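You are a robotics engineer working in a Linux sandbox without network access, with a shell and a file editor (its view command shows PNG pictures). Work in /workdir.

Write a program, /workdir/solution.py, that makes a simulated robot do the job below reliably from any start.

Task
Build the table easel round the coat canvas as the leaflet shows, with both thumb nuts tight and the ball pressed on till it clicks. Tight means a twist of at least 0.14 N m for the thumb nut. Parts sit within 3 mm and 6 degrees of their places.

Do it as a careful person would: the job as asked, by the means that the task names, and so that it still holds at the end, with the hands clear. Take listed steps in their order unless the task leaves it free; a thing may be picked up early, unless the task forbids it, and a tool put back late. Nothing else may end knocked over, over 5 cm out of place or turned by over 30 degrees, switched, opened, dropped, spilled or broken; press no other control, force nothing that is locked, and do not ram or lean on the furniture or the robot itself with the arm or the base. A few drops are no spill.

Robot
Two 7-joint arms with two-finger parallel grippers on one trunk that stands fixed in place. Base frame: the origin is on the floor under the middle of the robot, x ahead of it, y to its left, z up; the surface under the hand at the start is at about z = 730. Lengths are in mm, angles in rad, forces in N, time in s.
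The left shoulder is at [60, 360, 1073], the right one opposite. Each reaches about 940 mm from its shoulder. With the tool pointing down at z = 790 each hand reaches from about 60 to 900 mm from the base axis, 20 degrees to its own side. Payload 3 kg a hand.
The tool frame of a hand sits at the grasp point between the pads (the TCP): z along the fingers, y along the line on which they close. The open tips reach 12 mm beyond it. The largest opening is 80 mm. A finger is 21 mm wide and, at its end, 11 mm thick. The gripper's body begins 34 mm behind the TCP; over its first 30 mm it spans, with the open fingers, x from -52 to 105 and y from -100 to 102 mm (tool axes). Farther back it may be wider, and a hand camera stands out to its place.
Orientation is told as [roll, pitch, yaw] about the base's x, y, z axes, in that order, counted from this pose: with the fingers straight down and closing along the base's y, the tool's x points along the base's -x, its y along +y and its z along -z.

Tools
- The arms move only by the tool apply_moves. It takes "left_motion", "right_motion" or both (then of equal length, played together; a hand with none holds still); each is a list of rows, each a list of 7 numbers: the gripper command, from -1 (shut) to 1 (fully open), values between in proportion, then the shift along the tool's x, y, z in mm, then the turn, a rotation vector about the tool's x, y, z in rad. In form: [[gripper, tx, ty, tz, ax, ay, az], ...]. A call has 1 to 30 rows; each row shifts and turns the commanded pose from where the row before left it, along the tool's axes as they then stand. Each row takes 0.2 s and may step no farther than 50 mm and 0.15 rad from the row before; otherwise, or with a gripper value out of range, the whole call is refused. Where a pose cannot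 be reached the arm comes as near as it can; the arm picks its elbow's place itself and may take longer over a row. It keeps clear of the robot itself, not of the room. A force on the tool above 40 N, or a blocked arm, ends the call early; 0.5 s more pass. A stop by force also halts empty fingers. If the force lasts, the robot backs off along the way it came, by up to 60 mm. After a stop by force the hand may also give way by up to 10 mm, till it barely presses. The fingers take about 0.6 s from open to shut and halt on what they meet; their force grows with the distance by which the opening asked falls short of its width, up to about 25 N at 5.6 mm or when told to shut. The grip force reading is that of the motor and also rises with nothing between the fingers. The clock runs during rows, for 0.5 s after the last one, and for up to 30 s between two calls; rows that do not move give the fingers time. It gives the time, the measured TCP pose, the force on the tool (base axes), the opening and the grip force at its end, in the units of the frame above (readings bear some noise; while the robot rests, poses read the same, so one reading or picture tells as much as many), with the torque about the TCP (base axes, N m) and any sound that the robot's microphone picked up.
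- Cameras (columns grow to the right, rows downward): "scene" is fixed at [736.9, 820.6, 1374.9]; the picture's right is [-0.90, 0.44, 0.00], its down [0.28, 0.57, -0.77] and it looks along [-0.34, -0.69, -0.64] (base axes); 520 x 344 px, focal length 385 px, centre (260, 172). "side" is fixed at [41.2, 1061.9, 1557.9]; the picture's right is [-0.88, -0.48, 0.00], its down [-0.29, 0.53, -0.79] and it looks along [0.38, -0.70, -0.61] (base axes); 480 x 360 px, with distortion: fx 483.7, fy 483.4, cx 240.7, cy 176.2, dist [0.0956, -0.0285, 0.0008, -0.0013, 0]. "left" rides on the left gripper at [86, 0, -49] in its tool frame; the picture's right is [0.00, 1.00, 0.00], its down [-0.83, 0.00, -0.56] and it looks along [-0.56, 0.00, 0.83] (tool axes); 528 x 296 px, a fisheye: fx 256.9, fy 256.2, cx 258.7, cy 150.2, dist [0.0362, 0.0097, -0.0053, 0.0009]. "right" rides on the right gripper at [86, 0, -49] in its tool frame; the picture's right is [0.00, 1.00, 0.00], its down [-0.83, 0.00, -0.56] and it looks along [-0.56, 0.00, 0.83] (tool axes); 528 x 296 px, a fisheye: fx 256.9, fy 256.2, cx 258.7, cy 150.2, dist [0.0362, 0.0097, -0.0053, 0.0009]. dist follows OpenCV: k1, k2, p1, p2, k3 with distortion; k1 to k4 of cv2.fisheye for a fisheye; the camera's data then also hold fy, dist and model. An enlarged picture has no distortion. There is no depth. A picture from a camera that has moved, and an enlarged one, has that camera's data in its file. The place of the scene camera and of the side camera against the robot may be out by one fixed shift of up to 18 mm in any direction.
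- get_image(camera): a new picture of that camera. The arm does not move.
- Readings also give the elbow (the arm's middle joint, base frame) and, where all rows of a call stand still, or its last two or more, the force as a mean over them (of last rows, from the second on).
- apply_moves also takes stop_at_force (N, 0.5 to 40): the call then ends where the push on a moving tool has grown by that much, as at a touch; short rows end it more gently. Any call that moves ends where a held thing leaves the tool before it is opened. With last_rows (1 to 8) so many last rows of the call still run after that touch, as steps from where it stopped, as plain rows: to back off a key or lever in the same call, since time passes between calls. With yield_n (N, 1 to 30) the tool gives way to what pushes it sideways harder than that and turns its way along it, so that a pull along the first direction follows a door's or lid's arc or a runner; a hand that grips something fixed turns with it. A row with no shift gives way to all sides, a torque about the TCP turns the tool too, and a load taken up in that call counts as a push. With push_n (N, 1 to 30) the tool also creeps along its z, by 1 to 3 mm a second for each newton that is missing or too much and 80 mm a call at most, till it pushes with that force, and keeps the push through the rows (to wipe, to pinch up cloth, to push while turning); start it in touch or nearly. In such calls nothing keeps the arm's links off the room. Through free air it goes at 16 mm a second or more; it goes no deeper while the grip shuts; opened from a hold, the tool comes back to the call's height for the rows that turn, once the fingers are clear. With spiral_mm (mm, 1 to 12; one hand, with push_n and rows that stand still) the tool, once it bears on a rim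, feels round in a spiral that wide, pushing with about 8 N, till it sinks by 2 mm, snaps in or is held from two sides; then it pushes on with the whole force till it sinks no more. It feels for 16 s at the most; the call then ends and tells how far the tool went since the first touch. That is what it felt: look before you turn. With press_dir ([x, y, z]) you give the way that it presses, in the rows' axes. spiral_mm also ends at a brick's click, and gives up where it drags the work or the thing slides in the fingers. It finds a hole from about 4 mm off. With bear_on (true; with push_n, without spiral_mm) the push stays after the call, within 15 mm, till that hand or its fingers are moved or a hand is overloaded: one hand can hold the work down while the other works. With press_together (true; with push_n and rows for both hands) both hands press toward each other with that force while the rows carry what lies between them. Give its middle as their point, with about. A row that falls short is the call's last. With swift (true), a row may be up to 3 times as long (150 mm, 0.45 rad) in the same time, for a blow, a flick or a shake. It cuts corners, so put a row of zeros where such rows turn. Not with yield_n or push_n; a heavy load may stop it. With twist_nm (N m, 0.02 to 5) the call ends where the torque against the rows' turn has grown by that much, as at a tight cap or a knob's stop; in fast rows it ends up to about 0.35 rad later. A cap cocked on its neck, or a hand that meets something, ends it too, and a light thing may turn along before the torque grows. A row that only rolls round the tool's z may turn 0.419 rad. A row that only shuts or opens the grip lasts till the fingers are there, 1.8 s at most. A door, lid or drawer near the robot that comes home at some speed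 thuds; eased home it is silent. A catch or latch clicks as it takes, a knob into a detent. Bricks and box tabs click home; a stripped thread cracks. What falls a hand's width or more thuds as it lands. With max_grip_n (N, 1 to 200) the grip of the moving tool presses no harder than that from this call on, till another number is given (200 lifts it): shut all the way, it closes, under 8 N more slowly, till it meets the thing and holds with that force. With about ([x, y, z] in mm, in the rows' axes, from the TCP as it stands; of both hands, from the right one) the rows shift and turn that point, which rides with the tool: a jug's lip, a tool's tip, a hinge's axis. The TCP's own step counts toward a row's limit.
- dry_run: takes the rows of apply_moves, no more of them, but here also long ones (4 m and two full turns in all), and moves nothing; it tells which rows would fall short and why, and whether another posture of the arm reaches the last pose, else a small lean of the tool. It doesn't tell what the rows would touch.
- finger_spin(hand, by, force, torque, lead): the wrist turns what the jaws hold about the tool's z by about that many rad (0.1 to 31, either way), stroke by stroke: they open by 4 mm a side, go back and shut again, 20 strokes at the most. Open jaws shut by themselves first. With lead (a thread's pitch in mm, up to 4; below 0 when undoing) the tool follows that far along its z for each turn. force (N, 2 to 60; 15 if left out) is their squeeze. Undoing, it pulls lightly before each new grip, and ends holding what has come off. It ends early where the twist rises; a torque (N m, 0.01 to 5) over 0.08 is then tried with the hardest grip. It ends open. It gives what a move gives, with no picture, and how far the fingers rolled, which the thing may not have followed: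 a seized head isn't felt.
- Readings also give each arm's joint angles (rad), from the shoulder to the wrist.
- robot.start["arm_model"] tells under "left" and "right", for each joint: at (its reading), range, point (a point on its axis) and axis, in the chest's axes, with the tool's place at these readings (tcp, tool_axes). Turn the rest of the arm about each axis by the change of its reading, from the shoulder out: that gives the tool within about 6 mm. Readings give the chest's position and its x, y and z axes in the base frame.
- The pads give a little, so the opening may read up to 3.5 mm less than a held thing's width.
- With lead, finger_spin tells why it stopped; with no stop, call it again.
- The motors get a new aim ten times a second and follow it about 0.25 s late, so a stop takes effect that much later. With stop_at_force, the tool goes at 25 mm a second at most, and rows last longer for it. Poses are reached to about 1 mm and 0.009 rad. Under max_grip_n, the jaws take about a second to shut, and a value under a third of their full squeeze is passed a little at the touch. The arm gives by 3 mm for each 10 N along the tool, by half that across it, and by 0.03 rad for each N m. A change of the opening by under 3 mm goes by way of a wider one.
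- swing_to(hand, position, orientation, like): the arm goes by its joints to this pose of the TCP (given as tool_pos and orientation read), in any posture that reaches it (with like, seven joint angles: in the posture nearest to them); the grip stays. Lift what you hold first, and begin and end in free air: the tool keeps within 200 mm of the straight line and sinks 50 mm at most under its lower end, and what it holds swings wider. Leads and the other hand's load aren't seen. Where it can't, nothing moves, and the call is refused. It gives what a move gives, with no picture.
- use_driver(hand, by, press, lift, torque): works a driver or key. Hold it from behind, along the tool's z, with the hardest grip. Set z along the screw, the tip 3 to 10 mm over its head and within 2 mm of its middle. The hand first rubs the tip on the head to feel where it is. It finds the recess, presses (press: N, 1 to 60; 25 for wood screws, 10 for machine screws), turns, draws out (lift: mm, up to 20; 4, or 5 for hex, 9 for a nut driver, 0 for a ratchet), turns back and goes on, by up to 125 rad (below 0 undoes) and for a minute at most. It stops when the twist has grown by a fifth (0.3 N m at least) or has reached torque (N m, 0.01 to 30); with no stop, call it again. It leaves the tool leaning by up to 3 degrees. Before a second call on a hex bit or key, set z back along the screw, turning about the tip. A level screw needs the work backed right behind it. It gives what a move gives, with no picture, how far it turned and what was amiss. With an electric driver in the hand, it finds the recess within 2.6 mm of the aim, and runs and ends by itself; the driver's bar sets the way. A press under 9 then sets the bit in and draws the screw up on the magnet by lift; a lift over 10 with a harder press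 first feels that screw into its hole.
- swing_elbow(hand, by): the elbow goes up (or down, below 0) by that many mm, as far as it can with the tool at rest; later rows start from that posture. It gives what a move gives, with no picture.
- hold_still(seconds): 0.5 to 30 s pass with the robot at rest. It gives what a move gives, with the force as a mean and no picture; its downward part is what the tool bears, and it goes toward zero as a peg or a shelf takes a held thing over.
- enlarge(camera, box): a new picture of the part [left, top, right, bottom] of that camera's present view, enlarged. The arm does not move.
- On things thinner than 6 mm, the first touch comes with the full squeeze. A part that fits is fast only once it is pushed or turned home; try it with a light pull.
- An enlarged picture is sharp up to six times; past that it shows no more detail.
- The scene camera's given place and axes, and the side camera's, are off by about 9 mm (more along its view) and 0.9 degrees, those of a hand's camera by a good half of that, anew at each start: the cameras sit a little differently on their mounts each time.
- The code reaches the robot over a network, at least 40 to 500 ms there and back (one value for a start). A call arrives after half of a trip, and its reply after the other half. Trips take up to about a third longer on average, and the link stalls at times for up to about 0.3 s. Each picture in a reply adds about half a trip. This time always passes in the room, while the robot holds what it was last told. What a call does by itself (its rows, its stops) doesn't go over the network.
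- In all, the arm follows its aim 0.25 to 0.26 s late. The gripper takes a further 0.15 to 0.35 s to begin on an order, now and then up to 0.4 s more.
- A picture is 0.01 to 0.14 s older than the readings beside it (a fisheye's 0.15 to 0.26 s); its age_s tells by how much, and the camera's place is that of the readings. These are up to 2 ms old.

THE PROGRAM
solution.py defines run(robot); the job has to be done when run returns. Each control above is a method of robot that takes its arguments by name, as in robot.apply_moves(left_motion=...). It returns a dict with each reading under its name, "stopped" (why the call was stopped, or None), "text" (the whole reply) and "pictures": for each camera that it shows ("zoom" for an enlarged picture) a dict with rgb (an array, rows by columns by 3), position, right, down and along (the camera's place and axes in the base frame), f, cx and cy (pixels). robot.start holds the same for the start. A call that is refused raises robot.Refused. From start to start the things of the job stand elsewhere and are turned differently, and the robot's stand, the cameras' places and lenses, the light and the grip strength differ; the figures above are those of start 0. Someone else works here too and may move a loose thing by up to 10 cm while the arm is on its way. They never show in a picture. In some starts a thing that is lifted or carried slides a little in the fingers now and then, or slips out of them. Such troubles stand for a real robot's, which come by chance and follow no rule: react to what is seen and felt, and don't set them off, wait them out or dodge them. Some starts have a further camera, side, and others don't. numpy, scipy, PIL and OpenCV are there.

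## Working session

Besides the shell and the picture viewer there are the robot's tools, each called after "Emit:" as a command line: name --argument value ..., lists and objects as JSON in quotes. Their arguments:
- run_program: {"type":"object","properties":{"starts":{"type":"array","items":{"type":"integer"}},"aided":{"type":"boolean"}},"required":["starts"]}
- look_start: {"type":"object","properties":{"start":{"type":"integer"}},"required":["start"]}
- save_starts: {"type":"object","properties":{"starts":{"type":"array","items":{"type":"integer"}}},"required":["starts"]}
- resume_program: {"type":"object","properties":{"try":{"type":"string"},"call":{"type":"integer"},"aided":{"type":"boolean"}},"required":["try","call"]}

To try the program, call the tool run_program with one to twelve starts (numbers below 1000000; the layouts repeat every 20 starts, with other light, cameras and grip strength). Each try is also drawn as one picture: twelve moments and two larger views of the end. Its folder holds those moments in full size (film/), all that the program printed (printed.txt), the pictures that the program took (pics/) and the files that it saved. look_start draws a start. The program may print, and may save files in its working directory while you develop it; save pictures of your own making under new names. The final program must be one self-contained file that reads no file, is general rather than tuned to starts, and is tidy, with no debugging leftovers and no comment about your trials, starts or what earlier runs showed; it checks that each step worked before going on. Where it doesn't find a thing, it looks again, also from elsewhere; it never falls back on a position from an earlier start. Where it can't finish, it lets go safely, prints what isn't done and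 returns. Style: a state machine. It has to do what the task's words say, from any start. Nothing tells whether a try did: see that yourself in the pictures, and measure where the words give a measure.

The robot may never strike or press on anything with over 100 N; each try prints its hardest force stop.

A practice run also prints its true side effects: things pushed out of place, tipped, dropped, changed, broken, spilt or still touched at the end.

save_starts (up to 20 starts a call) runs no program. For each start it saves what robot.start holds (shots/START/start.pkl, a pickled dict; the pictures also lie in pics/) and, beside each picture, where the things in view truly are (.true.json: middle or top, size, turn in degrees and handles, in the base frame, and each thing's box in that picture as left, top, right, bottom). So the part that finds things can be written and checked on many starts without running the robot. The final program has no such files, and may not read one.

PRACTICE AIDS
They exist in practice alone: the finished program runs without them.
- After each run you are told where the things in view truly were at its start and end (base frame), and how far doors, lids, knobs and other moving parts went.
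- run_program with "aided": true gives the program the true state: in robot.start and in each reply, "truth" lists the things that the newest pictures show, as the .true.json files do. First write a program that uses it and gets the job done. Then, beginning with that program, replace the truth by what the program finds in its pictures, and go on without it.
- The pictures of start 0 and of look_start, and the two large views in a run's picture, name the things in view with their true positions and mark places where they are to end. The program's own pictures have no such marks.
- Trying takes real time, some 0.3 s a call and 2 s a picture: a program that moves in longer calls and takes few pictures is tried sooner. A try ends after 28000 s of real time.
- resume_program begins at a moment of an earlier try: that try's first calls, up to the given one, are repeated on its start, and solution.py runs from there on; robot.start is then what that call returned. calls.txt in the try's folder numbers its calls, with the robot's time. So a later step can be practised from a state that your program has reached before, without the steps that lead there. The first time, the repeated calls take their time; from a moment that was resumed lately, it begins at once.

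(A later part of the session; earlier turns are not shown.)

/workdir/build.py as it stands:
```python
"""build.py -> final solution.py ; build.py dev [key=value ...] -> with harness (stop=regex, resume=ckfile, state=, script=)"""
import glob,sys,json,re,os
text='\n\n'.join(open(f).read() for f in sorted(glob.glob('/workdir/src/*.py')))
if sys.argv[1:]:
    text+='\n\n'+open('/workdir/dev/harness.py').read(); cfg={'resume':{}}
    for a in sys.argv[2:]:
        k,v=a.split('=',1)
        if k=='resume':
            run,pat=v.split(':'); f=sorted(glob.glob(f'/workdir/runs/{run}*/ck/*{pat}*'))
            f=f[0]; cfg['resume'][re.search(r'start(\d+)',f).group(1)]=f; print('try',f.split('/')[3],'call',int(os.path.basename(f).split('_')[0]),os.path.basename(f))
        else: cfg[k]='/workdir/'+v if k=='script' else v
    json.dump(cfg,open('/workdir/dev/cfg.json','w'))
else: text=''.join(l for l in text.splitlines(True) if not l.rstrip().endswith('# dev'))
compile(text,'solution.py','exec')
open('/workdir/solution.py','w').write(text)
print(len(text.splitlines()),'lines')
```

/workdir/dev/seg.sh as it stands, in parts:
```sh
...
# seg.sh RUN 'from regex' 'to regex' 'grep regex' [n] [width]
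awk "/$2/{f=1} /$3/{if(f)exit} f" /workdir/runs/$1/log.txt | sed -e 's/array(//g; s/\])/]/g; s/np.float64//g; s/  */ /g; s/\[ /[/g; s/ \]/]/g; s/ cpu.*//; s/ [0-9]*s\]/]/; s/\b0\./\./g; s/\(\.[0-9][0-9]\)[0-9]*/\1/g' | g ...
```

```bash
cd /workdir && for s in 123 124 125 126 127 128 129 130 131 132 133; do echo "== $s"; grep -a ' final ' runs/047_start$s/log.txt | sed -e 's/array(//g; s/\])/]/g; s/np.float64//g; s/  */ /g; s/\[ /[/g; s/ \]/]/g; s/\b0\./\./g' | sed -e 's/.*head rail/head rail/' | cut -c1-520; done
```

```text
== 123
head rail: [.23 .36 -.17 -.09 .43 .4] right thumb nut: [-.01 -.06 -.1 .17 .07 .08] left thumb nut: [-.04 -.04 -.05 .05 -.01 .04] mast: [.05 -.12 -.28 .2 .86 .84] canvas: [.03 .58 -.06 .4 .62 .32] clamp: [-.09 -.31 .04 .15 -.91 .36] ball: [-.04 .04 -.31 -.15 -.43 -.19] drawer: [-.52 -.06 -.24 .02 .11 -.03] pot: [.17 .31 .2 .24 .19 .2] brush: [-.66 -.21 .42 .02 .04 -.06]
== 124
head rail: [-.05 -.02 -.19 -. .5 .58] right thumb nut: [-.03 .02 -.12 -.04 -.02 .06] left thumb nut: [.01 .01 -.03 .04 .11 -.] mast: [-.05 -.03 -.34 .24 1.55 .22] canvas: [.43 -1.14 -.06 .12 .09 .41] clamp: [-.12 -.09 -1.24 -.06 2.6 -.24] ball: [.02 .01 -.39 . -.68 .23] drawer: [.09 -.05 .05 .07 .2 -.09] pot: [-.04 -.18 .45 .19 -.22 .26] brush: [.1 .23 .6 -.07 .07 -.08]
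== 125
head rail: [-.14 .07 -.17 -.03 .43 .79] right thumb nut: [-.02 .01 -.14 -.06 -.08 .06] left thumb nut: [.03 -.04 -.07 .03 -.07 .05] mast: [-.04 .01 -.2 .06 1.58 .01] canvas: [-.24 -.01 -.04 .3 .57 .78] clamp: [-.3 .02 -1.29 .4 2.99 -.09] ball: [-.02 .02 -.43 -.11 -.43 -.13] drawer: [.12 .13 -.15 . .22 -.06] pot: [.28 .11 .03 .27 -.08 .43] brush: [.11 -.04 .27 -.02 -.08 -.03]
== 126
head rail: [.13 .04 -.21 .02 .74 .45] right thumb nut: [-.05 -.02 -.01 .12 -.06 .09] left thumb nut: [-.02 . .03 .04 .16 -.12] mast: [-.22 -.06 -.3 .1 2.21 .53] canvas: [.5 -1.05 .1 .02 .1 .02] clamp: [-.21 -.08 -1.3 -.01 2.76 -.43] ball: [.1 -.01 -.13 -.28 -.24 .17] drawer: [.22 .12 -.11 .03 .2 -.06] pot: [.05 -.14 .12 .47 -.27 -.24] brush: [.3 .47 .42 -.05 -.13 -.]
== 127
head rail: [-.17 .08 -.17 -.04 .27 .7] right thumb nut: [-.01 -.07 -.14 .01 .11 .02] left thumb nut: [-.01 -.01 .02 .07 .36 .04] mast: [-.15 -.02 -.21 .07 2.77 .89] canvas: [.17 .11 .04 .01 .43 .69] clamp: [-.05 -. -1.41 -.03 2.38 -.5] ball: [-.01 -.02 -.25 .09 -.62 -.] drawer: [-.48 . -.17 .01 .17 -.02] pot: [-.21 -.19 .19 .6 -.24 -.31] brush: [.47 -.01 .47 -.05 -.06 -.02]
== 128
head rail: [.17 .19 -.16 -.06 .17 .49] right thumb nut: [-.02 . -.09 .08 .07 -.02] left thumb nut: [.01 -.01 .18 -.01 .06 -.03] mast: [-. .05 -.25 -.08 1.84 .98] canvas: [.22 -.26 -.15 .12 .39 .54] clamp: [-.04 .14 -.92 .25 1.87 -.08] ball: [-.05 -.03 -.25 .32 -.59 -.08] drawer: [.29 -.18 -.09 .05 .17 -.02] pot: [-.26 -.24 .28 .46 -.22 .35] brush: [-.16 .2 .54 -.06 . -.43]
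== 129
head rail: [.09 .14 -.23 -.06 .06 .57] right thumb nut: [-.01 -.04 -.21 .14 .29 .02] left thumb nut: [.01 -.05 -.02 .01 .05 -.02] mast: [.03 -.07 -.31 .13 1.44 .24] canvas: [.4 .34 .13 .1 .35 .51] clamp: [-.24 -.15 -.19 .19 -.13 -.11] ball: [-.05 .04 -.33 -.37 -.47 -.06] drawer: [.12 -.1 -.1 .05 .23 -.05] pot: [-.12 -.17 -.01 .41 -.3 -.09] brush: [-.46 1.26 .34 -.07 -.09 -.08]
== 130
head rail: [-.07 .03 -.21 -.02 .26 .81] right thumb nut: [-.05 .02 -.03 .05 .06 .11] left thumb nut: [.03 -. .02 .05 .27 .03] mast: [.14 -.03 -.28 .02 .38 .38] canvas: [.33 -1.63 -.25 .04 .13 .43] clamp: [-.14 -.07 .11 .12 -.76 -.35] ball: [-.01 -.03 -.35 -.08 -.65 -.12] drawer: [.1 .35 -.14 -.01 .21 -.08] pot: [.05 .32 -.01 .18 -.25 -.1] brush: [-.45 -.19 .48 -.04 .04 -.02]
== 131
head rail: [.06 -.12 -.28 -.12 .17 .59] right thumb nut: [-.04 -.03 -.2 .16 -.1 .02] left thumb nut: [.01 -.03 -.02 -. .23 .03] mast: [.02 -.1 -.29 .19 1.17 .61] canvas: [.02 -.58 -.14 -.2 .55 .76] clamp: [-.03 -.22 .01 -.15 -1.11 -.51] ball: [.01 .03 -.39 -.09 -.67 .08] drawer: [-.97 .2 -.12 -.01 .15 -.1] pot: [.09 -.38 .14 .76 .19 -.39] brush: [-.01 .82 .38 -.16 -.04 -.37]
== 132
head rail: [.05 -.01 -.13 -.09 .34 .38] right thumb nut: [. -.02 -.13 .08 .17 .03] left thumb nut: [-.03 -.05 .05 .06 .21 .02] mast: [.21 -.02 -.16 -.05 .74 1.05] canvas: [.63 1.95 -.09 -.09 .27 .04] clamp: [-.1 -.02 .08 .09 -.75 .87] ball: [-.09 -. -.25 -.07 -.54 .] drawer: [.28 .04 .04 .05 .2 -.08] pot: [.47 -.09 .44 .17 .26 .08] brush: [-.58 .24 .46 -.17 -.15 -.11]
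== 133
head rail: [.2 .05 -.17 -.1 .39 .41] right thumb nut: [.06 -.05 -.01 .11 .07 .06] left thumb nut: [-.03 -.04 .13 .17 .08 .05] mast: [.21 .05 -.26 -.13 .27 .47] canvas: [.05 .12 -.17 -.11 .71 .29] clamp: [-.26 .14 .06 .35 -.48 -.3] ball: [-.04 -.02 -.27 .15 -.45 -.04] drawer: [.22 .04 -.06 .03 .19 -.03] pot: [.18 -.43 .19 .61 .03 -.25] brush: [-.71 -.37 .59 .04 -.07 -.07]
```

```bash
cd /workdir && python3 build.py && sed -n 1,400p solution.py
```

```text
3417 lines
import contextlib
import enum
import functools
import itertools
from collections import Counter, namedtuple

import cv2
import numpy as np
from scipy.linalg import block_diag
from scipy.spatial import ConvexHull, cKDTree
from scipy.spatial.transform import Rotation

# ---------------------------------------------------------------------------
# Poses (4 x 4 matrices, mm)
# ---------------------------------------------------------------------------

X, Y, Z = np.eye(3)
DEG = np.pi / 180


def unit(v):
    v = np.asarray(v, float)
    return v / np.maximum(np.linalg.norm(v, axis=-1, keepdims=True), 1e-12)


def rot(vector):
    return cv2.Rodrigues(np.asarray(vector, float))[0]


def rotvec(R):
    return Rotation.from_matrix(R[:3, :3]).as_rotvec()


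def frame(p=(0, 0, 0), R=None):
    T = np.eye(4)
    T[:3, 3] = p
    if R is not None:
        T[:3, :3] = R
    return T


def turn(vector):
    return frame(R=rot(vector))


def inv(T):
    return frame(-T[:3, :3].T @ T[:3, 3], T[:3, :3].T)


def apply(T, points):
    return np.asarray(points, float) @ T[:3, :3].T + T[:3, 3]


def shifted(T, offset):
    return frame(T[:3, 3] + offset, T[:3, :3])


def gap(A, B):
    """Distance and angle between two poses."""
    cosine = (np.trace(A[:3, :3].T @ B[:3, :3]) - 1) / 2
    return np.linalg.norm(A[:3, 3] - B[:3, 3]), np.arccos(np.clip(cosine, -1, 1))


def between(A, B, s):
    step = rotvec(A[:3, :3].T @ B[:3, :3])
    return frame(A[:3, 3] + s * (B[:3, 3] - A[:3, 3]), A[:3, :3] @ rot(s * step))


def swing(a, b):
    """The smallest rotation that takes direction a to direction b."""
    a, b = unit(a), unit(b)
    axis = np.cross(a, b)
    if np.linalg.norm(axis) < 1e-9:
        axis = np.cross(a, X if abs(a[0]) < 0.9 else Y)
    return rot(unit(axis) * np.arccos(np.clip(a @ b, -1, 1)))


def level(T):
    """The nearest pose whose z points straight up."""
    return frame(T[:3, 3], swing(T[:3, 2], Z) @ T[:3, :3])


def tool_frame(p, approach, closing):
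    z = unit(approach)
    y = unit(closing - z * (z @ closing))
    return frame(p, np.column_stack([np.cross(y, z), y, z]))


# ---------------------------------------------------------------------------
# Shapes: convex solids with the edges that show in a picture
# ---------------------------------------------------------------------------

class Shape:
    """A rigid thing, put together from blocks, turned pieces and hole rims."""

    def __init__(self, step=3.0):
        self.step = step
        self.solids = []
        self.planes = []
        self.lathes = []
        self.points = np.zeros((0, 3))
        self.tangents = np.zeros((0, 3))

    def solid(self, vertices):
        vertices = np.asarray(vertices, float)
        self.solids.append(vertices)
        self.planes.append(np.unique(ConvexHull(vertices).equations.round(5), axis=0))
        return self

    def line(self, a, b):
        a, b = np.array(a, float), np.array(b, float)
        n = int(max(3, np.linalg.norm(b - a) / self.step))
        s = np.linspace(0, 1, n + 2)[1:-1, None]
        self.points = np.vstack([self.points, a + s * (b - a)])
        self.tangents = np.vstack([self.tangents, np.tile(unit(b - a), (n, 1))])
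        return self

    def rectangle(self, x, y, z):
        """An axis-parallel rectangle: two of x, y and z are ranges."""
        c = list(itertools.product(*[np.atleast_1d(v) for v in (x, y, z)]))
        for i, j in ((0, 1), (1, 3), (3, 2), (2, 0)):
            self.line(c[i], c[j])
        return self

    def circle(self, centre, radius, axis=Z):
        a = np.linspace(0, 2 * np.pi, int(max(16, 7 * radius / self.step)), endpoint=False)
        ring = np.column_stack([np.cos(a), np.sin(a), 0 * a]) @ swing(Z, axis).T
        self.points = np.vstack([self.points, np.add(centre, radius * ring)])
        self.tangents = np.vstack([self.tangents, np.cross(axis, ring)])
        return self

    def block(self, x, y, z, edges='xyz', base=True):
        """A block with its edges along the named axes; base=False omits the lowest."""
        c = np.array(list(itertools.product(x, y, z)), float)
        for i, j in itertools.combinations(range(8), 2):
            along = np.flatnonzero(c[i] != c[j])
            if len(along) == 1 and 'xyz'[along[0]] in edges and (base or c[j, 2] != z[0]):
                self.line(c[i], c[j])
        return self.solid(c)

    def lathe(self, profile, at=(0, 0, 0), axis=Z):
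        """A convex turned piece; the profile lists (radius, height) from below."""
        profile = np.array(profile, float)
        T = frame(at, swing(Z, axis))
        self.lathes.append((profile, T))
        a = np.linspace(0, 2 * np.pi, 16, endpoint=False)
        rings = [np.column_stack([r * np.cos(a), r * np.sin(a), z + 0 * a]) for r, z in profile]
        return self.solid(apply(T, np.vstack(rings)))

    def add(self, other, T):
        """Take in another shape at a pose."""
        for vertices in other.solids:
            self.solid(apply(T, vertices))
        self.lathes += [(profile, T @ place) for profile, place in other.lathes]
        self.points = np.vstack([self.points, apply(T, other.points)])
        self.tangents = np.vstack([self.tangents, other.tangents @ T[:3, :3].T])
        return self

    def done(self, spacing=4.0):
        self.vertices = np.vstack(self.solids)
        low, high = self.vertices.min(0), self.vertices.max(0)
        self.centre = (low + high) / 2
        self.radius = np.linalg.norm(self.vertices - self.centre, axis=1).max()
        self.cloud = np.vstack([self._surface(v, spacing) for v in self.solids])
        return self

    @staticmethod
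    def _surface(vertices, spacing):
        """Points that cover a solid's surface."""
        found = []
        for a, b, c in vertices[ConvexHull(vertices).simplices]:
            n = int(np.ceil(max(np.linalg.norm(e) for e in (b - a, c - a, c - b)) / spacing * 1.5))
            u, v = np.triu_indices(n + 1)
            found.append(a + np.outer(u, b - a) / n + np.outer(n - v, c - a) / n)
        found = np.vstack(found)
        _, first = np.unique(np.round(found / spacing), axis=0, return_index=True)
        return np.vstack([vertices[::1 + len(vertices) // 40], found[first]])

    def blocks(self, eye, points, shrink=0.3):
        """Which sight lines from eye to the points pass through the shape."""
        hidden = np.zeros(len(points), bool)
        rays = points - eye
        for planes in self.planes:
            start = planes[:, :3] @ eye + planes[:, 3] + shrink
            rate = rays @ planes[:, :3].T
            rate[np.abs(rate) < 1e-9] = 1e-9
            t = -start / rate
            enter = np.where(rate < 0, t, 0).max(1)
            leave = np.where(rate > 0, t, 1).min(1)
            hidden |= enter < np.minimum(leave, 1)
        return hidden

    def _contour(self, profile, eye):
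        """Outline points and tangents of a turned piece, seen from eye."""
        r, z = profile.T
        bearing, reach = np.arctan2(eye[1], eye[0]), max(np.hypot(eye[0], eye[1]), 1e-6)
        normal = unit(np.column_stack([np.diff(z), -np.diff(r)]))
        limit = (r[:-1] - normal[:, 1] / normal[:, 0] * (eye[2] - z[:-1])) / reach
        half = np.arccos(np.clip(limit, -1, 1))
        points, tangents = [], []
        for i in np.flatnonzero(np.abs(limit) < 1):
            for a in (bearing - half[i], bearing + half[i]):
                ends = np.column_stack([r[i:i + 2] * np.cos(a), r[i:i + 2] * np.sin(a), z[i:i + 2]])
                n = int(max(1, np.linalg.norm(ends[1] - ends[0]) / self.step))
                points.append(ends[0] + np.outer((np.arange(n) + 0.5) / n, ends[1] - ends[0]))
                tangents.append(np.tile(unit(ends[1] - ends[0]), (n, 1)))
        half = np.r_[np.pi * (eye[2] < z[0]), half, np.pi * (eye[2] > z[-1])]
        for i in range(len(r)):
            n = int(abs(half[i + 1] - half[i]) * r[i] / self.step + 0.5)
            if n:
                a = half[i] + (half[i + 1] - half[i]) * (np.arange(n) + 0.5) / n
                a = np.r_[bearing - a, bearing + a]
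                points.append(np.column_stack([r[i] * np.cos(a), r[i] * np.sin(a), z[i] + 0 * a]))
                tangents.append(np.column_stack([-np.sin(a), np.cos(a), 0 * a]))
        if not points:
            return np.zeros((0, 3)), np.zeros((0, 3))
        return np.vstack(points), np.vstack(tangents)

    def edges(self, eye):
        """Points and tangents of all edges that are in sight from eye."""
        return self._edges(tuple(6 * np.round(eye / 6)))

    @functools.lru_cache(maxsize=256)
    def _edges(self, eye):
        eye = np.array(eye)
        points, tangents = [self.points], [self.tangents]
        for profile, T in self.lathes:
            p, t = self._contour(profile, apply(inv(T), eye))
            points.append(apply(T, p))
            tangents.append(t @ T[:3, :3].T)
        points, tangents = np.vstack(points), np.vstack(tangents)
        seen = ~self.blocks(eye, points)
        return points[seen], tangents[seen]


# ---------------------------------------------------------------------------
# The kit. Each part's axes are those of the built easel: x to its back, z up.
# ---------------------------------------------------------------------------

DECK = 36.0                                            # top of the box over the mat
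SOCKETS = frame((29.3, 0, 60.3), rot(8 * DEG * Y))     # between the two mouths; the easel leans back
POST_Y = 50.0
RING = (-49.8, -62.0)
CLIP_X, CLIP_Y = -56.5, (-6.0, 40.0)
SLOT_Z = (8.0, 31.0)
MAT_HALF, MAT_THICKNESS = np.array([170.0, 350.0]), 8.0
TABLE = np.array([(-210.0, -915.0), (490.0, 435.0)])   # its corners, from the middle of the mat
PAGE = turn(30 * DEG * Y)                              # how the leaflet leans
PEG_HOLE, SHOULDER, STUD_TOP = 35.7, 138.0, 166.0      # over an upright's foot
PEG_PIN, PEG_HEAD = 17.5, (0, 0, 28.2)                 # the length of its pin, and the middle of its head
BALL_MIDDLE = 11.8
TRAY_MIDDLE, KNOB = (59.25, 0, 11), (-10.2, 0, 11)     # of the drawer


def make_fittings():
    """What stands on the box: the socket block, the pot's ring and the brush's clips."""
    s = Shape(2.5).add(Shape(3.0).block((-16, 16), (-75, 75), (-25, 0), base=False), SOCKETS)
    s.lathe([(21.2, DECK), (21.2, DECK + 6.5)], (*RING, 0))
    s.circle((*RING, DECK + 6.5), 17.3).circle((*RING, DECK + 6.5), 21.2)
    for y, side in itertools.product(CLIP_Y, (-1, 1)):
        across, (middle, inner, lip, outer) = (y - 4, y + 4), CLIP_X + side * np.array([0, 6, 8.5, 11.8])
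        s.block((middle, outer), across, (DECK, DECK + 7), edges='')
        s.block((inner, outer), across, (DECK, DECK + 13), edges='')
        s.block((lip, outer), across, (DECK, DECK + 16), edges='').rectangle((lip, outer), across, DECK + 16)
        for edge in across:
            s.line((outer, edge, DECK), (outer, edge, DECK + 16))
    return s


def make_box():
    s = Shape(4.0).block((-77.5, 77.5), (-90, 90), (0, DECK), base=False).add(make_fittings(), np.eye(4))
    s.step = 2.5
    return s.rectangle(-77.5, (-29, 29), SLOT_Z).done()


def make_upright():
    s = Shape().block((-7, 7), (-7, 7), (1.5, SHOULDER), base=False)
    s.block((-5.5, 5.5), (-5.5, 5.5), (0, 1.5), edges='').rectangle((-5.5, 5.5), (-5.5, 5.5), 0)
    s.step = 1.5
    s.lathe([(2.55, SHOULDER), (2.55, STUD_TOP - 1), (1.6, STUD_TOP)])
    return s.circle((-7, 0, PEG_HOLE), 2.8, X).circle((7, 0, PEG_HOLE), 2.8, X).done()


def make_ledge():
    s = Shape().block((-38, 13), (-72, 72), (0, 12)).block((-38, -32.3), (-72, 72), (12, 16.7), base=False)
    s.block((-12.8, -8.5), (-38, 38), (12, 16.7), base=False)
    for y in (-POST_Y, POST_Y):
        s.rectangle((-7.5, 7.5), (y - 7.5, y + 7.5), 12)
    return s.done()


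def make_rail():
    s = Shape().block((-13, 13), (-65, 65), (0, 18)).rectangle((-5.5, 5.5), (-9.5, 9.5), 18)
    return s.circle((0, -POST_Y, 18), 3.5).circle((0, POST_Y, 18), 3.5).done()


def make_mast():
    s = Shape().block((-5, 5), (-9, 9), (0, 88), edges='z').lathe([(3.5, 88), (3.5, 96.5), (2.2, 98)])
    return s.rectangle((-3.5, 3.5), (-7.5, 7.5), 0).rectangle((-4, 4), (-8, 8), 88).done()


def make_clamp():
    s = Shape(2.0).block((-37, 11), (-22, 22), (0, 16)).block((-37, -33), (-22, 22), (-6, 0))
    return s.rectangle((-5.5, 5.5), (-9.5, 9.5), 16).done()


def make_drawer():
    s = Shape().block((0, 118.5), (-28, 28), (0, 3), edges='')
    for x, y in (((0, 6), (-28, 28)), ((113, 118.5), (-28, 28)), ((0, 118.5), (-28, -24)), ((0, 118.5), (24, 28))):
        s.block(x, y, (0, 22), edges='')
    s.rectangle((0, 118.5), (-28, 28), 0).rectangle((0, 118.5), (-28, 28), 22).rectangle((6, 113), (-24, 24), 22)
    for x, y in itertools.product((0, 118.5), (-28, 28)):
        s.line((x, y, 0), (x, y, 22))
    s.step = 1.5
    s.lathe([(3.3, 0), (3.3, 7)], (0, 0, 11), -X)
    return s.lathe([(5, 6.5), (6.1, 7.6), (6.1, 12.8), (4.8, 14)], (0, 0, 11), -X).done()


def make_peg():
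    s = Shape(1.5).lathe([(1.5, 0), (2.6, 1.9), (2.6, PEG_PIN)])
    return s.lathe([(6, PEG_PIN), (6.35, PEG_PIN + 0.4), (6.35, 37.2), (4.8, 39)]).done()


def make_nut():
    s = Shape(1.5).lathe([(6.4, 0), (7, 0.6), (7, 3.8)]).lathe([(10.6, 3.8), (11.7, 4.9), (11.7, 12.9), (10.6, 14)])
    return s.circle((0, 0, 14), 3.3).circle((0, 0, 0), 3.3).done()


def make_ball():
    a = np.radians(np.arange(-56, 89, 16))
    s = Shape(1.5).lathe(np.column_stack([11.9 * np.cos(a), BALL_MIDDLE + 11.9 * np.sin(a)]))
    return s.lathe([(7.5, 0), (7.5, 3)]).circle((0, 0, 0), 3.7).done()


def make_pot():
    s = Shape(2.0).lathe([(16.5, 0), (17.05, 27.8)]).lathe([(17.4, 27.8), (17.4, 30)])
    return s.circle((0, 0, 30), 15.7).circle((0, 0, 30), 17.4).done()


def make_brush():
    s = Shape(2.0).lathe([(2.8, -60), (4.5, -42), (5, -25), (5, 20), (3.8, 40)], axis=Y)
    return s.lathe([(3.8, 40), (3.6, 48), (0.6, 60)], axis=Y).done()


def make_canvas():
    return Shape(5.0).block((-8, 8), (-50, 50), (0, 150)).done()


def make_mat():
    """The work mat with its grey rests; the origin is the middle of its top."""
    (x, y), s = MAT_HALF, Shape(8.0)
    s.rectangle((-x, x), (-y, y), 0)
    for side in (-1, 1):
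        s.block((-x, x), (side * y - side, side * y), (-MAT_THICKNESS, 0), edges='')
        s.block((side * x - side, side * x), (-y, y), (-MAT_THICKNESS, 0), edges='')
    s.step = 4.0
    s.block((-16, 6), (-313, -229), (0, 20), base=False)
    for y in (-140, -170):
        s.block((101, 137), (y - 4, y + 4), (0, 7), base=False)
    for x in (117.5, 142.5):
        s.block((x - 4, x + 4), (-310, -240), (0, 16), base=False)
    for x, y in (*itertools.product((-125, -73), (202, 290)), (135, 210), (135, 270), (52, -209.5), (52, -255.5)):
        s.block((x - 12, x + 12), (y - 4, y + 4), (0, 8), edges='')
    for x, y in itertools.product((43, 61), (-209.5, -255.5)):
        s.block((x - 3.3, x + 3.3), (y - 4, y + 4), (8, 15.5), edges='')
    return s.lathe([(3, 0), (3, 8)], (-74, -299, 0)).done()


def make_leaflet():
    """The leaflet on its stand; the origin is on the table, under the middle of its lower edge."""
    page = Shape(10.0).block((0, 4), (-210, 210), (6, 306), edges='').rectangle(0, (-210, 210), (6, 306))
    for z in (14.5, 102, 189, 276.5):
        page.line((0, -201, z), (0, 201, z))
    for y, z in ((-201.5, 14.5), (-121, 102), (-40.3, 14.5), (40.3, 102), (121, 14.5), (201.5, 14.5)):
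        page.line((0, y, z), (0, y, 276.5))
    page.step = 3.0
    page.rectangle(0, (-158, -83), (23, 85))
    return Shape().add(page, PAGE).block((0, 190), (-210, 210), (0, 4), edges='').done(9.0)


def make_room():
    """The walls and the shelf round the table, in the mat's axes."""
    s = Shape().block((TABLE[1][0], TABLE[1][0] + 1), (TABLE[0][1], TABLE[1][1]), (0, 700), edges='')
    s.block((-400, TABLE[1][0]), (TABLE[0][1] - 1, TABLE[0][1]), (0, 700), edges='')
    return s.block((80, TABLE[1][0]), (TABLE[1][1] + 10, TABLE[1][1] + 200), (0, 700), edges='').done(30.0)


SHAPES = {'mat': make_mat(), 'leaflet': make_leaflet(), 'room': make_room(),
          'deck': Shape().block((-77.5, 77.5), (-90, 90), (DECK - 1, DECK)).done(), 'fittings': make_fittings().done(),
          'box': make_box(), 'upright': make_upright(), 'ledge': make_ledge(), 'rail': make_rail(),
          'mast': make_mast(), 'clamp': make_clamp(), 'drawer': make_drawer(), 'peg': make_peg(),
          'nut': make_nut(), 'ball': make_ball(), 'pot': make_pot(), 'brush': make_brush(),
          'canvas': make_canvas(), 'bump': Shape().block((-9, 9), (-4.5, 4.5), (0, 6)).done()}


# ---------------------------------------------------------------------------
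# Pictures, and fitting a shape's edges to them
# ---------------------------------------------------------------------------

TONE = 64
```

```bash
cd /workdir && sed -n 400,860p solution.py
```

```text
TONE = 64
CAMERA_ERROR = (6, 6, 6, 0.012, 0.012, 0.012)          # mm and rad, of a camera on its mount
VIEW_ERROR = (0.15, 0.15, 0.15, 0.0007, 0.0007, 0.0007)   # of one picture as a whole


class Camera:
    """How a hand's camera differs from what the robot states of it, and how well that is known."""

    def __init__(self):
        self.offset, self.known = np.eye(4), certainty(CAMERA_ERROR)


class View:
    """An undistorted picture with its camera's pose (x right, y down, z along)."""

    def __init__(self, picture, camera):
        self.rgb, self.camera = np.asarray(picture['rgb']), camera
        self.middle = np.array([picture['cx'], picture['cy']], float)
        self.given, self.f = camera_pose(picture), float(picture['f'])
        self.size = np.array(self.rgb.shape[1::-1])
        self.screens = []
        self._cache = {}
        self.correct()

    def correct(self, error=np.zeros(6)):
        self.pose = self.given @ self.camera.offset @ frame(error[:3], rot(error[3:]))

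    @property
    def eye(self):
        return self.pose[:3, 3]

    def project(self, points):
        q = (np.asarray(points, float) - self.eye) @ self.pose[:3, :3]
        return self.f * q[..., :2] / np.maximum(q[..., 2:], 1.0) + self.middle

    def project_sheet(self, points):
        """The same for an array of rows and columns, but faster."""
        K = np.array([[self.f, 0, self.middle[0]], [0, self.f, self.middle[1]], [0, 0, 1]])
        q = cv2.transform(points.astype(np.float32), K @ inv(self.pose)[:3])
        return q[..., :2] / np.maximum(q[..., 2:], 1)

    def ray(self, pixels):
        xy = (np.asarray(pixels, float) - self.middle) / self.f
        return np.concatenate([xy, np.ones_like(xy[..., :1])], -1) @ self.pose[:3, :3].T

    def at_height(self, pixels, z):
        ray = self.ray(pixels)
        return self.eye + ray * (z - self.eye[2]) / ray[..., 2:]

    def scale(self, point):
        """Pixels to the mm at a point."""
        return self.f / np.maximum((point - self.eye) @ self.pose[:3, 2], 20.0)

    def contains(self, pixels, margin=0):
        inside = (pixels >= margin) & (pixels <= self.size - 1 - margin)
        return inside[..., 0] & inside[..., 1]

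    def hidden(self, points, others=()):
        """Which points lie behind the hands or the other things."""
        return screened(self.eye, points, [*self.screens, *others])

    def tones(self, blur):
        """The picture smoothed, in steps of 1/TONE."""
        if blur not in self._cache:
            self._cache[blur] = cv2.GaussianBlur(TONE * self.rgb.astype(np.int16), (0, 0), blur)
        return self._cache[blur]


def screened(eye, points, solids):
    """Which points cannot be seen from eye for the solids, a list of (shape, pose)."""
    hidden = np.zeros(len(points), bool)
    rays = points - eye
    for shape, T in solids if len(points) else ():
        centre = apply(T, shape.centre) - eye
        s = np.clip(rays @ centre / (rays ** 2).sum(1), 0, 1)
        near = np.linalg.norm(s[:, None] * rays - centre, axis=1) < shape.radius
        if near.any():
            back = inv(T)
            hidden[near] |= shape.blocks(apply(back, eye), apply(back, points[near]))
    return hidden


def camera_pose(picture):
    axes = np.column_stack([picture['right'], picture['down'], picture['along']])
    u, _, vt = np.linalg.svd(axes.astype(float))
    return frame(picture['position'], u @ vt)


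def sample(image, pixels):
    pixels = pixels.astype(np.float32)
    return cv2.remap(image, pixels[..., 0], pixels[..., 1], cv2.INTER_LINEAR,
                     borderMode=cv2.BORDER_REPLICATE)


def visible_edges(shape, pose, view, others=()):
    """A shape's edge points in a view: in its own axes, as pixels, and their normals."""
    centre = apply(pose, shape.centre)
    if not view.contains(view.project(centre), -2 * shape.radius * view.scale(centre)):
        return np.zeros((0, 3)), np.zeros((0, 2)), np.zeros((0, 2))
    points, tangents = shape.edges(apply(inv(pose), view.eye))
    world = apply(pose, points)
    pixels = view.project(world)
    along = view.project(world + tangents @ pose[:3, :3].T) - pixels
    keep = view.contains(pixels, 3) & (np.linalg.norm(along, axis=1) > 0.25 * view.scale(pose[:3, 3]))
    keep[keep] = ~view.hidden(world[keep], others)
    along = unit(along[keep])
    return points[keep], pixels[keep], np.column_stack([-along[:, 1], along[:, 0]])


def nearest_edges(view, pixels, normals, reach):
    """Offset (pixels) and strength of the picture's edge across each point."""
    step = max(0.7, reach / 10)
    k = np.arange(-np.ceil(reach / step) - 2, np.ceil(reach / step) + 3) * step
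    image = view.tones(0.6 if step < 1 else 1.0 if step < 2 else 1.8)
    across = pixels[:, None] + k[None, :, None] * normals[:, None]
    along = max(1.5, step) * np.column_stack([normals[:, 1], -normals[:, 0]])[:, None]
    profile = sum(sample(image, across + s * along).astype(np.float32) for s in (-1, 0, 1)) / (3 * TONE) + 25
    change = (profile[:, 2:] - profile[:, :-2]) / cv2.blur(profile, (9, 1), borderType=cv2.BORDER_REPLICATE)[:, 1:-1]
    change = np.linalg.norm(2 * change - change.mean(2, keepdims=True), axis=2)     # colour counts above brightness
    left, mid, right = change[:, :-2], change[:, 1:-1], change[:, 2:]
    merit = np.sqrt(mid) * np.exp(-0.5 * (k[2:-2] / reach) ** 2) * ((mid >= left) & (mid >= right))
    rows, best = np.arange(len(pixels)), merit.argmax(1)
    a, b, c = left[rows, best], mid[rows, best], right[rows, best]
    offset = k[2:-2][best] + step * np.clip(0.5 * (c - a) / np.maximum(2 * b - a - c, 1e-6), -0.5, 0.5)
    return offset, np.where(merit[rows, best] > 0, np.clip((b - 0.025) / 0.15, 0, 1), 0)


def pixel_rates(view, world, normals):
    """How far each pixel moves along its normal for a shift of its point."""
    q = (world - view.eye) @ view.pose[:3, :3]
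    slope = -(normals * q[:, :2]).sum(1) / q[:, 2]
    return (view.f / q[:, 2:] * np.column_stack([normals, slope])) @ view.pose[:3, :3].T


def edge_misses(shape, pose, view, reach, others):
    """A shape's visible edge points, the directions in which they miss the picture's edges, by how many mm,
    and how strong and how finely drawn those edges are; None if there are no such points.
    """
    points, pixels, normals = visible_edges(shape, pose, view, others)
    if not len(points):
        return None
    offset, strength = nearest_edges(view, pixels, normals, max(reach * view.scale(apply(pose, shape.centre)), 1.5))
    world = apply(pose, points)
    scale = view.scale(world)
    return world, pixel_rates(view, world, normals) / scale[:, None], offset / scale, strength, scale


def nudge(pose, centre, step):
    """Shift a pose by step[:3] and turn it about centre by step[3:]."""
    R = rot(step[3:])
    return frame(R @ (pose[:3, 3] - centre) + centre + step[:3], R @ pose[:3, :3])


def difference(shape, pose, other):
    """The nudge about a shape's centre that takes it from the other pose to this one."""
    return np.r_[apply(pose, shape.centre) - apply(other, shape.centre), rotvec(pose @ inv(other))]


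def robust_step(J, residual, weight, spread, prior, drift):
    """Weighted least squares that pays little heed to outliers."""
    step = np.zeros(J.shape[1])
    for _ in range(4):
        w = weight / (1 + ((residual - J @ step) / spread) ** 2)
        step = np.linalg.solve((J.T * w) @ J + prior, (J.T * w) @ residual - prior @ drift)
    return step


def fit(shape, pose, views, reaches=(4, 2.5, 1.5, 1, 0.6, 0.6), sigma=(10, 10, 10, 0.3, 0.3, 0.3),
        others=()):
    """Move a pose till the shape's edges lie on those of the views.

    reaches: how far (mm) edges are sought in each round; sigma: how far the
    pose is expected to be off along and about the three axes, or its certainty.
    """
    first = pose
    prior = sigma if np.ndim(sigma) == 2 else certainty(sigma)
    for reach in reaches:
        centre = apply(pose, shape.centre)
        found = list(filter(None, (edge_misses(shape, pose, view, reach, others) for view in views)))
        if not found:
            break
        world, rates, misses, strength, scale = map(np.concatenate, zip(*found))
        step = robust_step(np.hstack([rates, np.cross(world - centre, rates)]), misses,
                           strength / (0.3 ** 2 + scale ** -2), 0.35 * reach, prior, difference(shape, pose, first))
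        pose = nudge(pose, centre, step)
    return pose


def agreement(shape, pose, views, others=(), within=0.5):
    """The share of a shape's visible edges that the views bear out, and their number."""
    found = []
    for view in views:
        points, pixels, normals = visible_edges(shape, pose, view, others)
        if len(points):
            near = max(within * view.scale(apply(pose, shape.centre)), 1.2)
            offset, strength = nearest_edges(view, pixels, normals, 1.5 * near)
            found.append(np.sqrt(strength) * np.exp(-0.5 * (offset / near) ** 2))
    found = np.concatenate(found) if found else np.zeros(0)
    return found.sum() / (len(found) + 3), len(found)


def edge_map(view, blur):
    """Along which way edges run at each pixel, as the cosine and sine of twice their angle; 0 where there are none."""
    down, across = np.gradient(np.log(view.tones(1.0).astype(np.float32) / TONE + 25), axis=(0, 1))
    slope = across + 1j * down
    slope = 2 * slope - slope.mean(2, keepdims=True)
    way = (slope ** 2).sum(2) / ((np.abs(slope) ** 2).sum(2) + 0.03 ** 2)
    return cv2.GaussianBlur(np.dstack([way.real, way.imag]).astype(np.float32), (0, 0), blur)


def slides(pivot, normal, reach, angle):
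    """Many small moves in the plane across one of a pivot's axes: shifts within reach, and turns about that axis."""
    across, steps = swing(Z, normal)[:, :2], np.arange(-reach, reach + 1, 3)
    shifts = np.array([frame(across @ shift) for shift in itertools.product(steps, steps)])
    turns = np.array([turn(a * normal) for a in np.linspace(-angle, angle, 15)])
    return pivot @ (shifts[:, None] @ turns).reshape(-1, 4, 4) @ inv(pivot)


def scan(shape, pose, moves, views, others, count=4):
    """The poses, after the few of many moves, that lay a shape's edges best along the views' edges."""
    poses, scores = moves @ pose, np.zeros(len(moves))

    def placed(points):
        return points @ poses[:, :3, :3].transpose(0, 2, 1) + poses[:, None, :3, 3]

    for view in views:
        points, _, normals = visible_edges(shape, pose, view, others)
        if len(points):
            pixels, doubled = view.project_sheet(placed(points)), (normals @ (1, 1j)) ** 2
            ways = sample(edge_map(view, 1.2 * view.scale(apply(pose, shape.centre))), pixels)
            scores += ((ways[..., 0] * doubled.real + ways[..., 1] * doubled.imag) * view.contains(pixels)).sum(1)
    corners, best = placed(shape.vertices[::1 + len(shape.vertices) // 16]), []
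    for _ in range(count):
        best.append(poses[scores.argmax()])
        scores[np.linalg.norm(corners - corners[scores.argmax()], axis=2).max(1) < 5] = -np.inf
    return best


def lever(offset):
    """Turns a nudge about one point into the same nudge about another, that lies at an offset from it."""
    A = np.eye(6)
    A[:3, 3:] = np.cross(offset, np.eye(3))
    return A


def certainty(sigma, thing=None, axes=None):
    """The weights of a pose's six errors, from how large they may be along and about some axes."""
    A = np.eye(6) if axes is None else np.kron(np.eye(2), axes[:3, :3].T) @ lever(axes[:3, 3] - thing.centre)
    return A.T @ np.diag(1 / np.square(sigma, dtype=float)) @ A


def best_fit(shape, starts, views, others, sigma, margin=0.0):
    """The best of the fits from several starting poses, and its agreement. The first has a head start of margin."""
    fits = [fit(shape, pose, views, (4, 3, 2, 1.5, 1), sigma, others) for pose in starts]
    shares = np.array([agreement(shape, pose, views, others, 0.7)[0] for pose in fits])
    best = shares.argmax() if shares.max() > shares[0] + margin else 0
    return fits[best], shares[best]


# A thing is at about this place in its parent's axes (or in the base's, if that is None), with this certainty.
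Tie = namedtuple('Tie', 'thing parent place weights')


def edge_equations(thing, view, reach, screens):
    """For each edge point of a thing: its rates for errors of the camera and of the thing, its miss and weight."""
    others = [(other.shape, other.pose) for other in screens if other is not thing]
    found = edge_misses(thing.shape, thing.pose, view, reach, others)
    if not found:
        return None
    (world, rates, misses, strength, scale), R = found, view.pose[:3, :3]
    seeing = -np.hstack([rates @ R, np.cross(world - view.eye, rates) @ R])
    J = np.hstack([seeing, seeing, rates, np.cross(world - thing.centre, rates)])
    return J, misses, strength / (0.8 ** 2 + scale ** -2)


def adjust(ties, views, reaches, screens):
    """Fit the tied things, the cameras' mounts and each picture's own small error together."""
    things = list(dict.fromkeys(tie.thing for tie in ties))
    cameras = list(dict.fromkeys(view.camera for view in views))
    at = {key: np.arange(6 * i, 6 * i + 6) for i, key in enumerate([*cameras, *views, *things])}
    fixed = block_diag(*[camera.known for camera in cameras], *[certainty(VIEW_ERROR)] * len(views),
                       np.zeros((6 * len(things),) * 2))
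    moved = np.zeros(len(fixed))
    for reach in reaches:
        prior, pull = fixed.copy(), -fixed @ moved
        for thing, parent, place, weights in ties:
            J = np.zeros((6, len(fixed)))
            J[:, at[thing]] = np.eye(6)
            if parent:
                J[:, at[parent]], place = -lever(thing.centre - parent.centre), parent.pose @ place
            prior += J.T @ weights @ J
            pull -= J.T @ weights @ difference(thing.shape, thing.pose, place)
        blocks = [(np.r_[at[view.camera], at[view], at[thing]], edge_equations(thing, view, reach, screens))
                  for view in views for thing in things]
        step = np.zeros(len(fixed))
        for _ in range(4):
            H, g = prior.copy(), pull.copy()
            for columns, (J, miss, weight) in (block for block in blocks if block[1]):
                weighted = J.T * (weight / (1 + ((miss - J @ step[columns]) / (0.4 * reach)) ** 2))
                H[np.ix_(columns, columns)] += weighted @ J
                g[columns] += weighted @ miss
            step = np.linalg.solve(H, g)
        moved += step
        for camera in cameras:
            camera.offset = camera.offset @ frame(step[at[camera]][:3], rot(step[at[camera]][3:]))
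        for view in views:
            view.correct(moved[at[view]])
        for thing in things:
            thing.pose = nudge(thing.pose, thing.centre, step[at[thing]])
    spread = np.linalg.inv(H)
    for camera in cameras:
        camera.known = np.linalg.inv(spread[np.ix_(at[camera], at[camera])])


def calibrate(things, views, reaches):
    """Find anew how the cameras sit on the hands, from pictures of the mat and of things that rest on it."""
    mat, ties = things[0], []
    for view in views:
        view.camera.known = certainty(CAMERA_ERROR)
    for thing in things:
        tilt = 1e-5 if thing.kind in ('mat', 'box') else 0.03
        ties.append(Tie(thing, None, thing.pose, certainty((20, 20, 20, tilt, tilt, 0.1))))
        if thing.kind == 'box':
            place = inv(mat.pose) @ thing.pose
            ties.append(Tie(thing, mat, shifted(place, -place[2, 3] * Z), certainty((99, 99, 0.1, 9, 9, 9))))
    adjust(ties, views, reaches, [thing for thing in things if thing.kind == 'box'])


# ---------------------------------------------------------------------------
# The arms: their reach, their outline, and their commands
# ---------------------------------------------------------------------------

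SIDES = ('left', 'right')
TOOL_DOWN = np.diag([-1.0, 1.0, -1.0])
MOUNT = frame((86.2, 0, -48.6), tool_frame((0, 0, 0), (-0.5636, 0, 0.8260), (-0.8260, 0, -0.5636))[:3, :3])
LENS = (257.0, np.array([258.7, 150.2]), np.array([528, 296]))    # focal length, centre, size
FINGER_TIP, FINGER_HALF = 12.0, 10.5


class Trouble(Exception):
    """A step did not work out."""


class Bump(Trouble):
    """The fingers met something that they were to pass."""


class Refusal(Trouble):
    """The robot would not carry out a command."""


@functools.lru_cache(maxsize=None)
def hand_boxes(opening):
    """The hand as boxes in tool axes: middles and half sizes. The first eight are the fingers."""
    spans = [((-FINGER_HALF, FINGER_HALF), sorted((side * opening / 2, side * (opening / 2 + thickness))), z)
             for side in (-1, 1)
             for thickness, z in ((12.5, (5, FINGER_TIP)), (16.5, (-4, 5)), (20.5, (-14, -4)), (26, (-36, -14)))]
    spans += [((-32, 30.5), (-101, 102), (-112, -34)), ((-44, 44), (-92, 92), (-152, -110)),     # body and wrist
              ((-52, -30), (-27, 27), (-83, -45)), ((-47, -30), (-55, 55), (-83, -43)),
              ((-41, -30), (-90, 90), (-83, -41))]
    spans += [(x, (-half, half), z) for x, half, z in (                                           # the camera
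        ((30, 40), 6, (-100, -70)), ((30, 45), 11, (-112, -81)), ((40, 62), 6, (-93, -76)), ((62, 80), 11, (-88, -68)),
        ((84, 97), 14, (-84, -50)), ((73, 103), 14, (-82, -59)), ((74, 109), 14, (-76, -67)))]
    spans = np.array(spans, float)
    return spans.mean(2), (spans[..., 1] - spans[..., 0]) / 2


def box_corners(middles, halves):
    signs = np.array(list(itertools.product((-1, 1), repeat=3)))
    return middles[:, None] + signs * halves[:, None]


def box_distance(points, middles, halves):
    """Each point's distance from the nearest of the boxes; below 0 inside."""
    points, middles, halves = (np.asarray(a.T, np.float32, 'C') for a in (points, middles, halves))
    out = np.abs(points[:, None] - middles[..., None]) - halves[..., None]
    return (np.sqrt((np.maximum(out, 0) ** 2).sum(0)) + np.minimum(out.max(0), 0)).min(0)


@functools.lru_cache(maxsize=None)
def hand_shape(opening):
    shape = Shape()
    for corners in box_corners(*hand_boxes(opening)):
        shape.solid(corners)
    return shape.done(spacing=7.0)


@functools.lru_cache(maxsize=None)
def finger_shape(opening):
    """The fingers, a little enlarged, as they screen the hand's own camera."""
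    shape = Shape()
    middles, halves = hand_boxes(opening)
    for corners in box_corners(middles[:8], halves[:8] + (0, 1, 0)):
        shape.solid(corners)
    return shape.done(spacing=30.0)


class Chain:
    """One arm's joints, for many postures at a time."""

    def __init__(self, model, chest):
        self.at = np.array(model['at'])
        self.low, self.high = np.array(model['range']).T
        self.middle = (self.low + self.high) / 2
        self.points = apply(chest, model['point'])
        self.axes = unit(model['axis']) @ chest[:3, :3].T
        self.tool = chest @ frame(model['tcp'], np.array(model['tool_axes']).T)
        self.skews = np.array([np.cross(np.eye(3), a) for a in self.axes])

    def forward(self, q):
        """Tool poses, and the points and axes of the joints."""
        q = np.atleast_2d(q) - self.at
        R, t = np.tile(np.eye(3), (len(q), 1, 1)), np.zeros((len(q), 3))
        points, axes = [], []
        for angle, point, axis, K in zip(q.T, self.points, self.axes, self.skews):
            points.append(R @ point + t)
            axes.append(R @ axis)
            R = R @ (np.eye(3) + np.sin(angle)[:, None, None] * K
                     + (1 - np.cos(angle))[:, None, None] * (K @ K))
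            t = points[-1] - R @ point
        T = np.tile(np.eye(4), (len(q), 1, 1))
        T[:, :3, :3], T[:, :3, 3] = R @ self.tool[:3, :3], R @ self.tool[:3, 3] + t
        return T, np.stack(points, 1), np.stack(axes, 1)

    def _guess(self, targets):
        """An elbow-up posture that faces each target, with the hand rolled to suit."""
        q = np.tile([0, 0.1, 0, 1.9, 0, 1.1, -0.8], (len(targets), 1))
        out = targets[:, :3, 3] - 200 * targets[:, :3, 2] - self.points[0]
        q[:, 0] = np.arctan2(out[:, 1], out[:, 0]) * np.sign(self.axes[0, 2])
        T, _, axes = self.forward(q)
        D = T[:, :3, :3].transpose(0, 2, 1) @ targets[:, :3, :3]
        roll = np.arctan2(D[:, 1, 0] - D[:, 0, 1], D[:, 0, 0] + D[:, 1, 1])
        q[:, 6] += roll * np.sign((axes[:, 6] * T[:, :3, 2]).sum(1))
        q[:, 6] -= 2 * np.pi * np.round((q[:, 6] - self.middle[6]) / (2 * np.pi))
        return q

    def solve(self, targets, start=None):
        """Joint angles for the poses, and how much strain each means (inf: out of reach)."""
        targets = np.reshape(targets, (-1, 4, 4))
        q = self._guess(targets) if start is None else np.array(np.broadcast_to(start, (len(targets), 7)))
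        half, size, busy = self.high - self.middle - 0.03, np.ones(len(q)), np.arange(len(q))
        for i in range(40):
            now = np.clip(q[busy], self.middle - half, self.middle + half)
            T, points, axes = self.forward(now)
            error = np.hstack([(targets[busy, :3, 3] - T[:, :3, 3]) / 300, Rotation.from_matrix(
                targets[busy, :3, :3] @ T[:, :3, :3].transpose(0, 2, 1)).as_rotvec()])
            q[busy], size[busy] = now, np.linalg.norm(error, axis=1)
            outward = (now - self.middle) / half
            J = np.concatenate([np.cross(axes, T[:, None, :3, 3] - points) / 300, axes], 2)
            pull = -(0.15 * now * [0, 0, 1, 0, 0.15, 0, 0] + 0.3 * outward ** 15) * (i < 28)
            wanted = error / np.maximum(1, size[busy] / 0.4)[:, None] - np.einsum('nji,nj->ni', J, pull)
            free = J * (1.02 - outward ** 24)[..., None]            # a joint near its end is spared
            damped = free.transpose(0, 2, 1) @ J + 0.002 * np.eye(6)
            going = (i < 39) & ((i < 16) | (size[busy] > 5e-4))
            q[busy[going]] += (pull + (free @ np.linalg.solve(damped, wanted[..., None]))[..., 0])[going]
            busy = busy[going]
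            if not len(busy):
                break
        room = np.minimum(q - self.low, self.high - q)
        strain = ((np.maximum(0, 1 - room / 0.35) ** 2).sum(1) * 3 + 0.25 * q[:, 2] ** 2 + 0.08 * q[:, 4] ** 2
                  + 6 * np.maximum(0, 0.95 - q[:, 3]) ** 2 + 40 * np.maximum(0, 0.75 - q[:, 3]) ** 2
```

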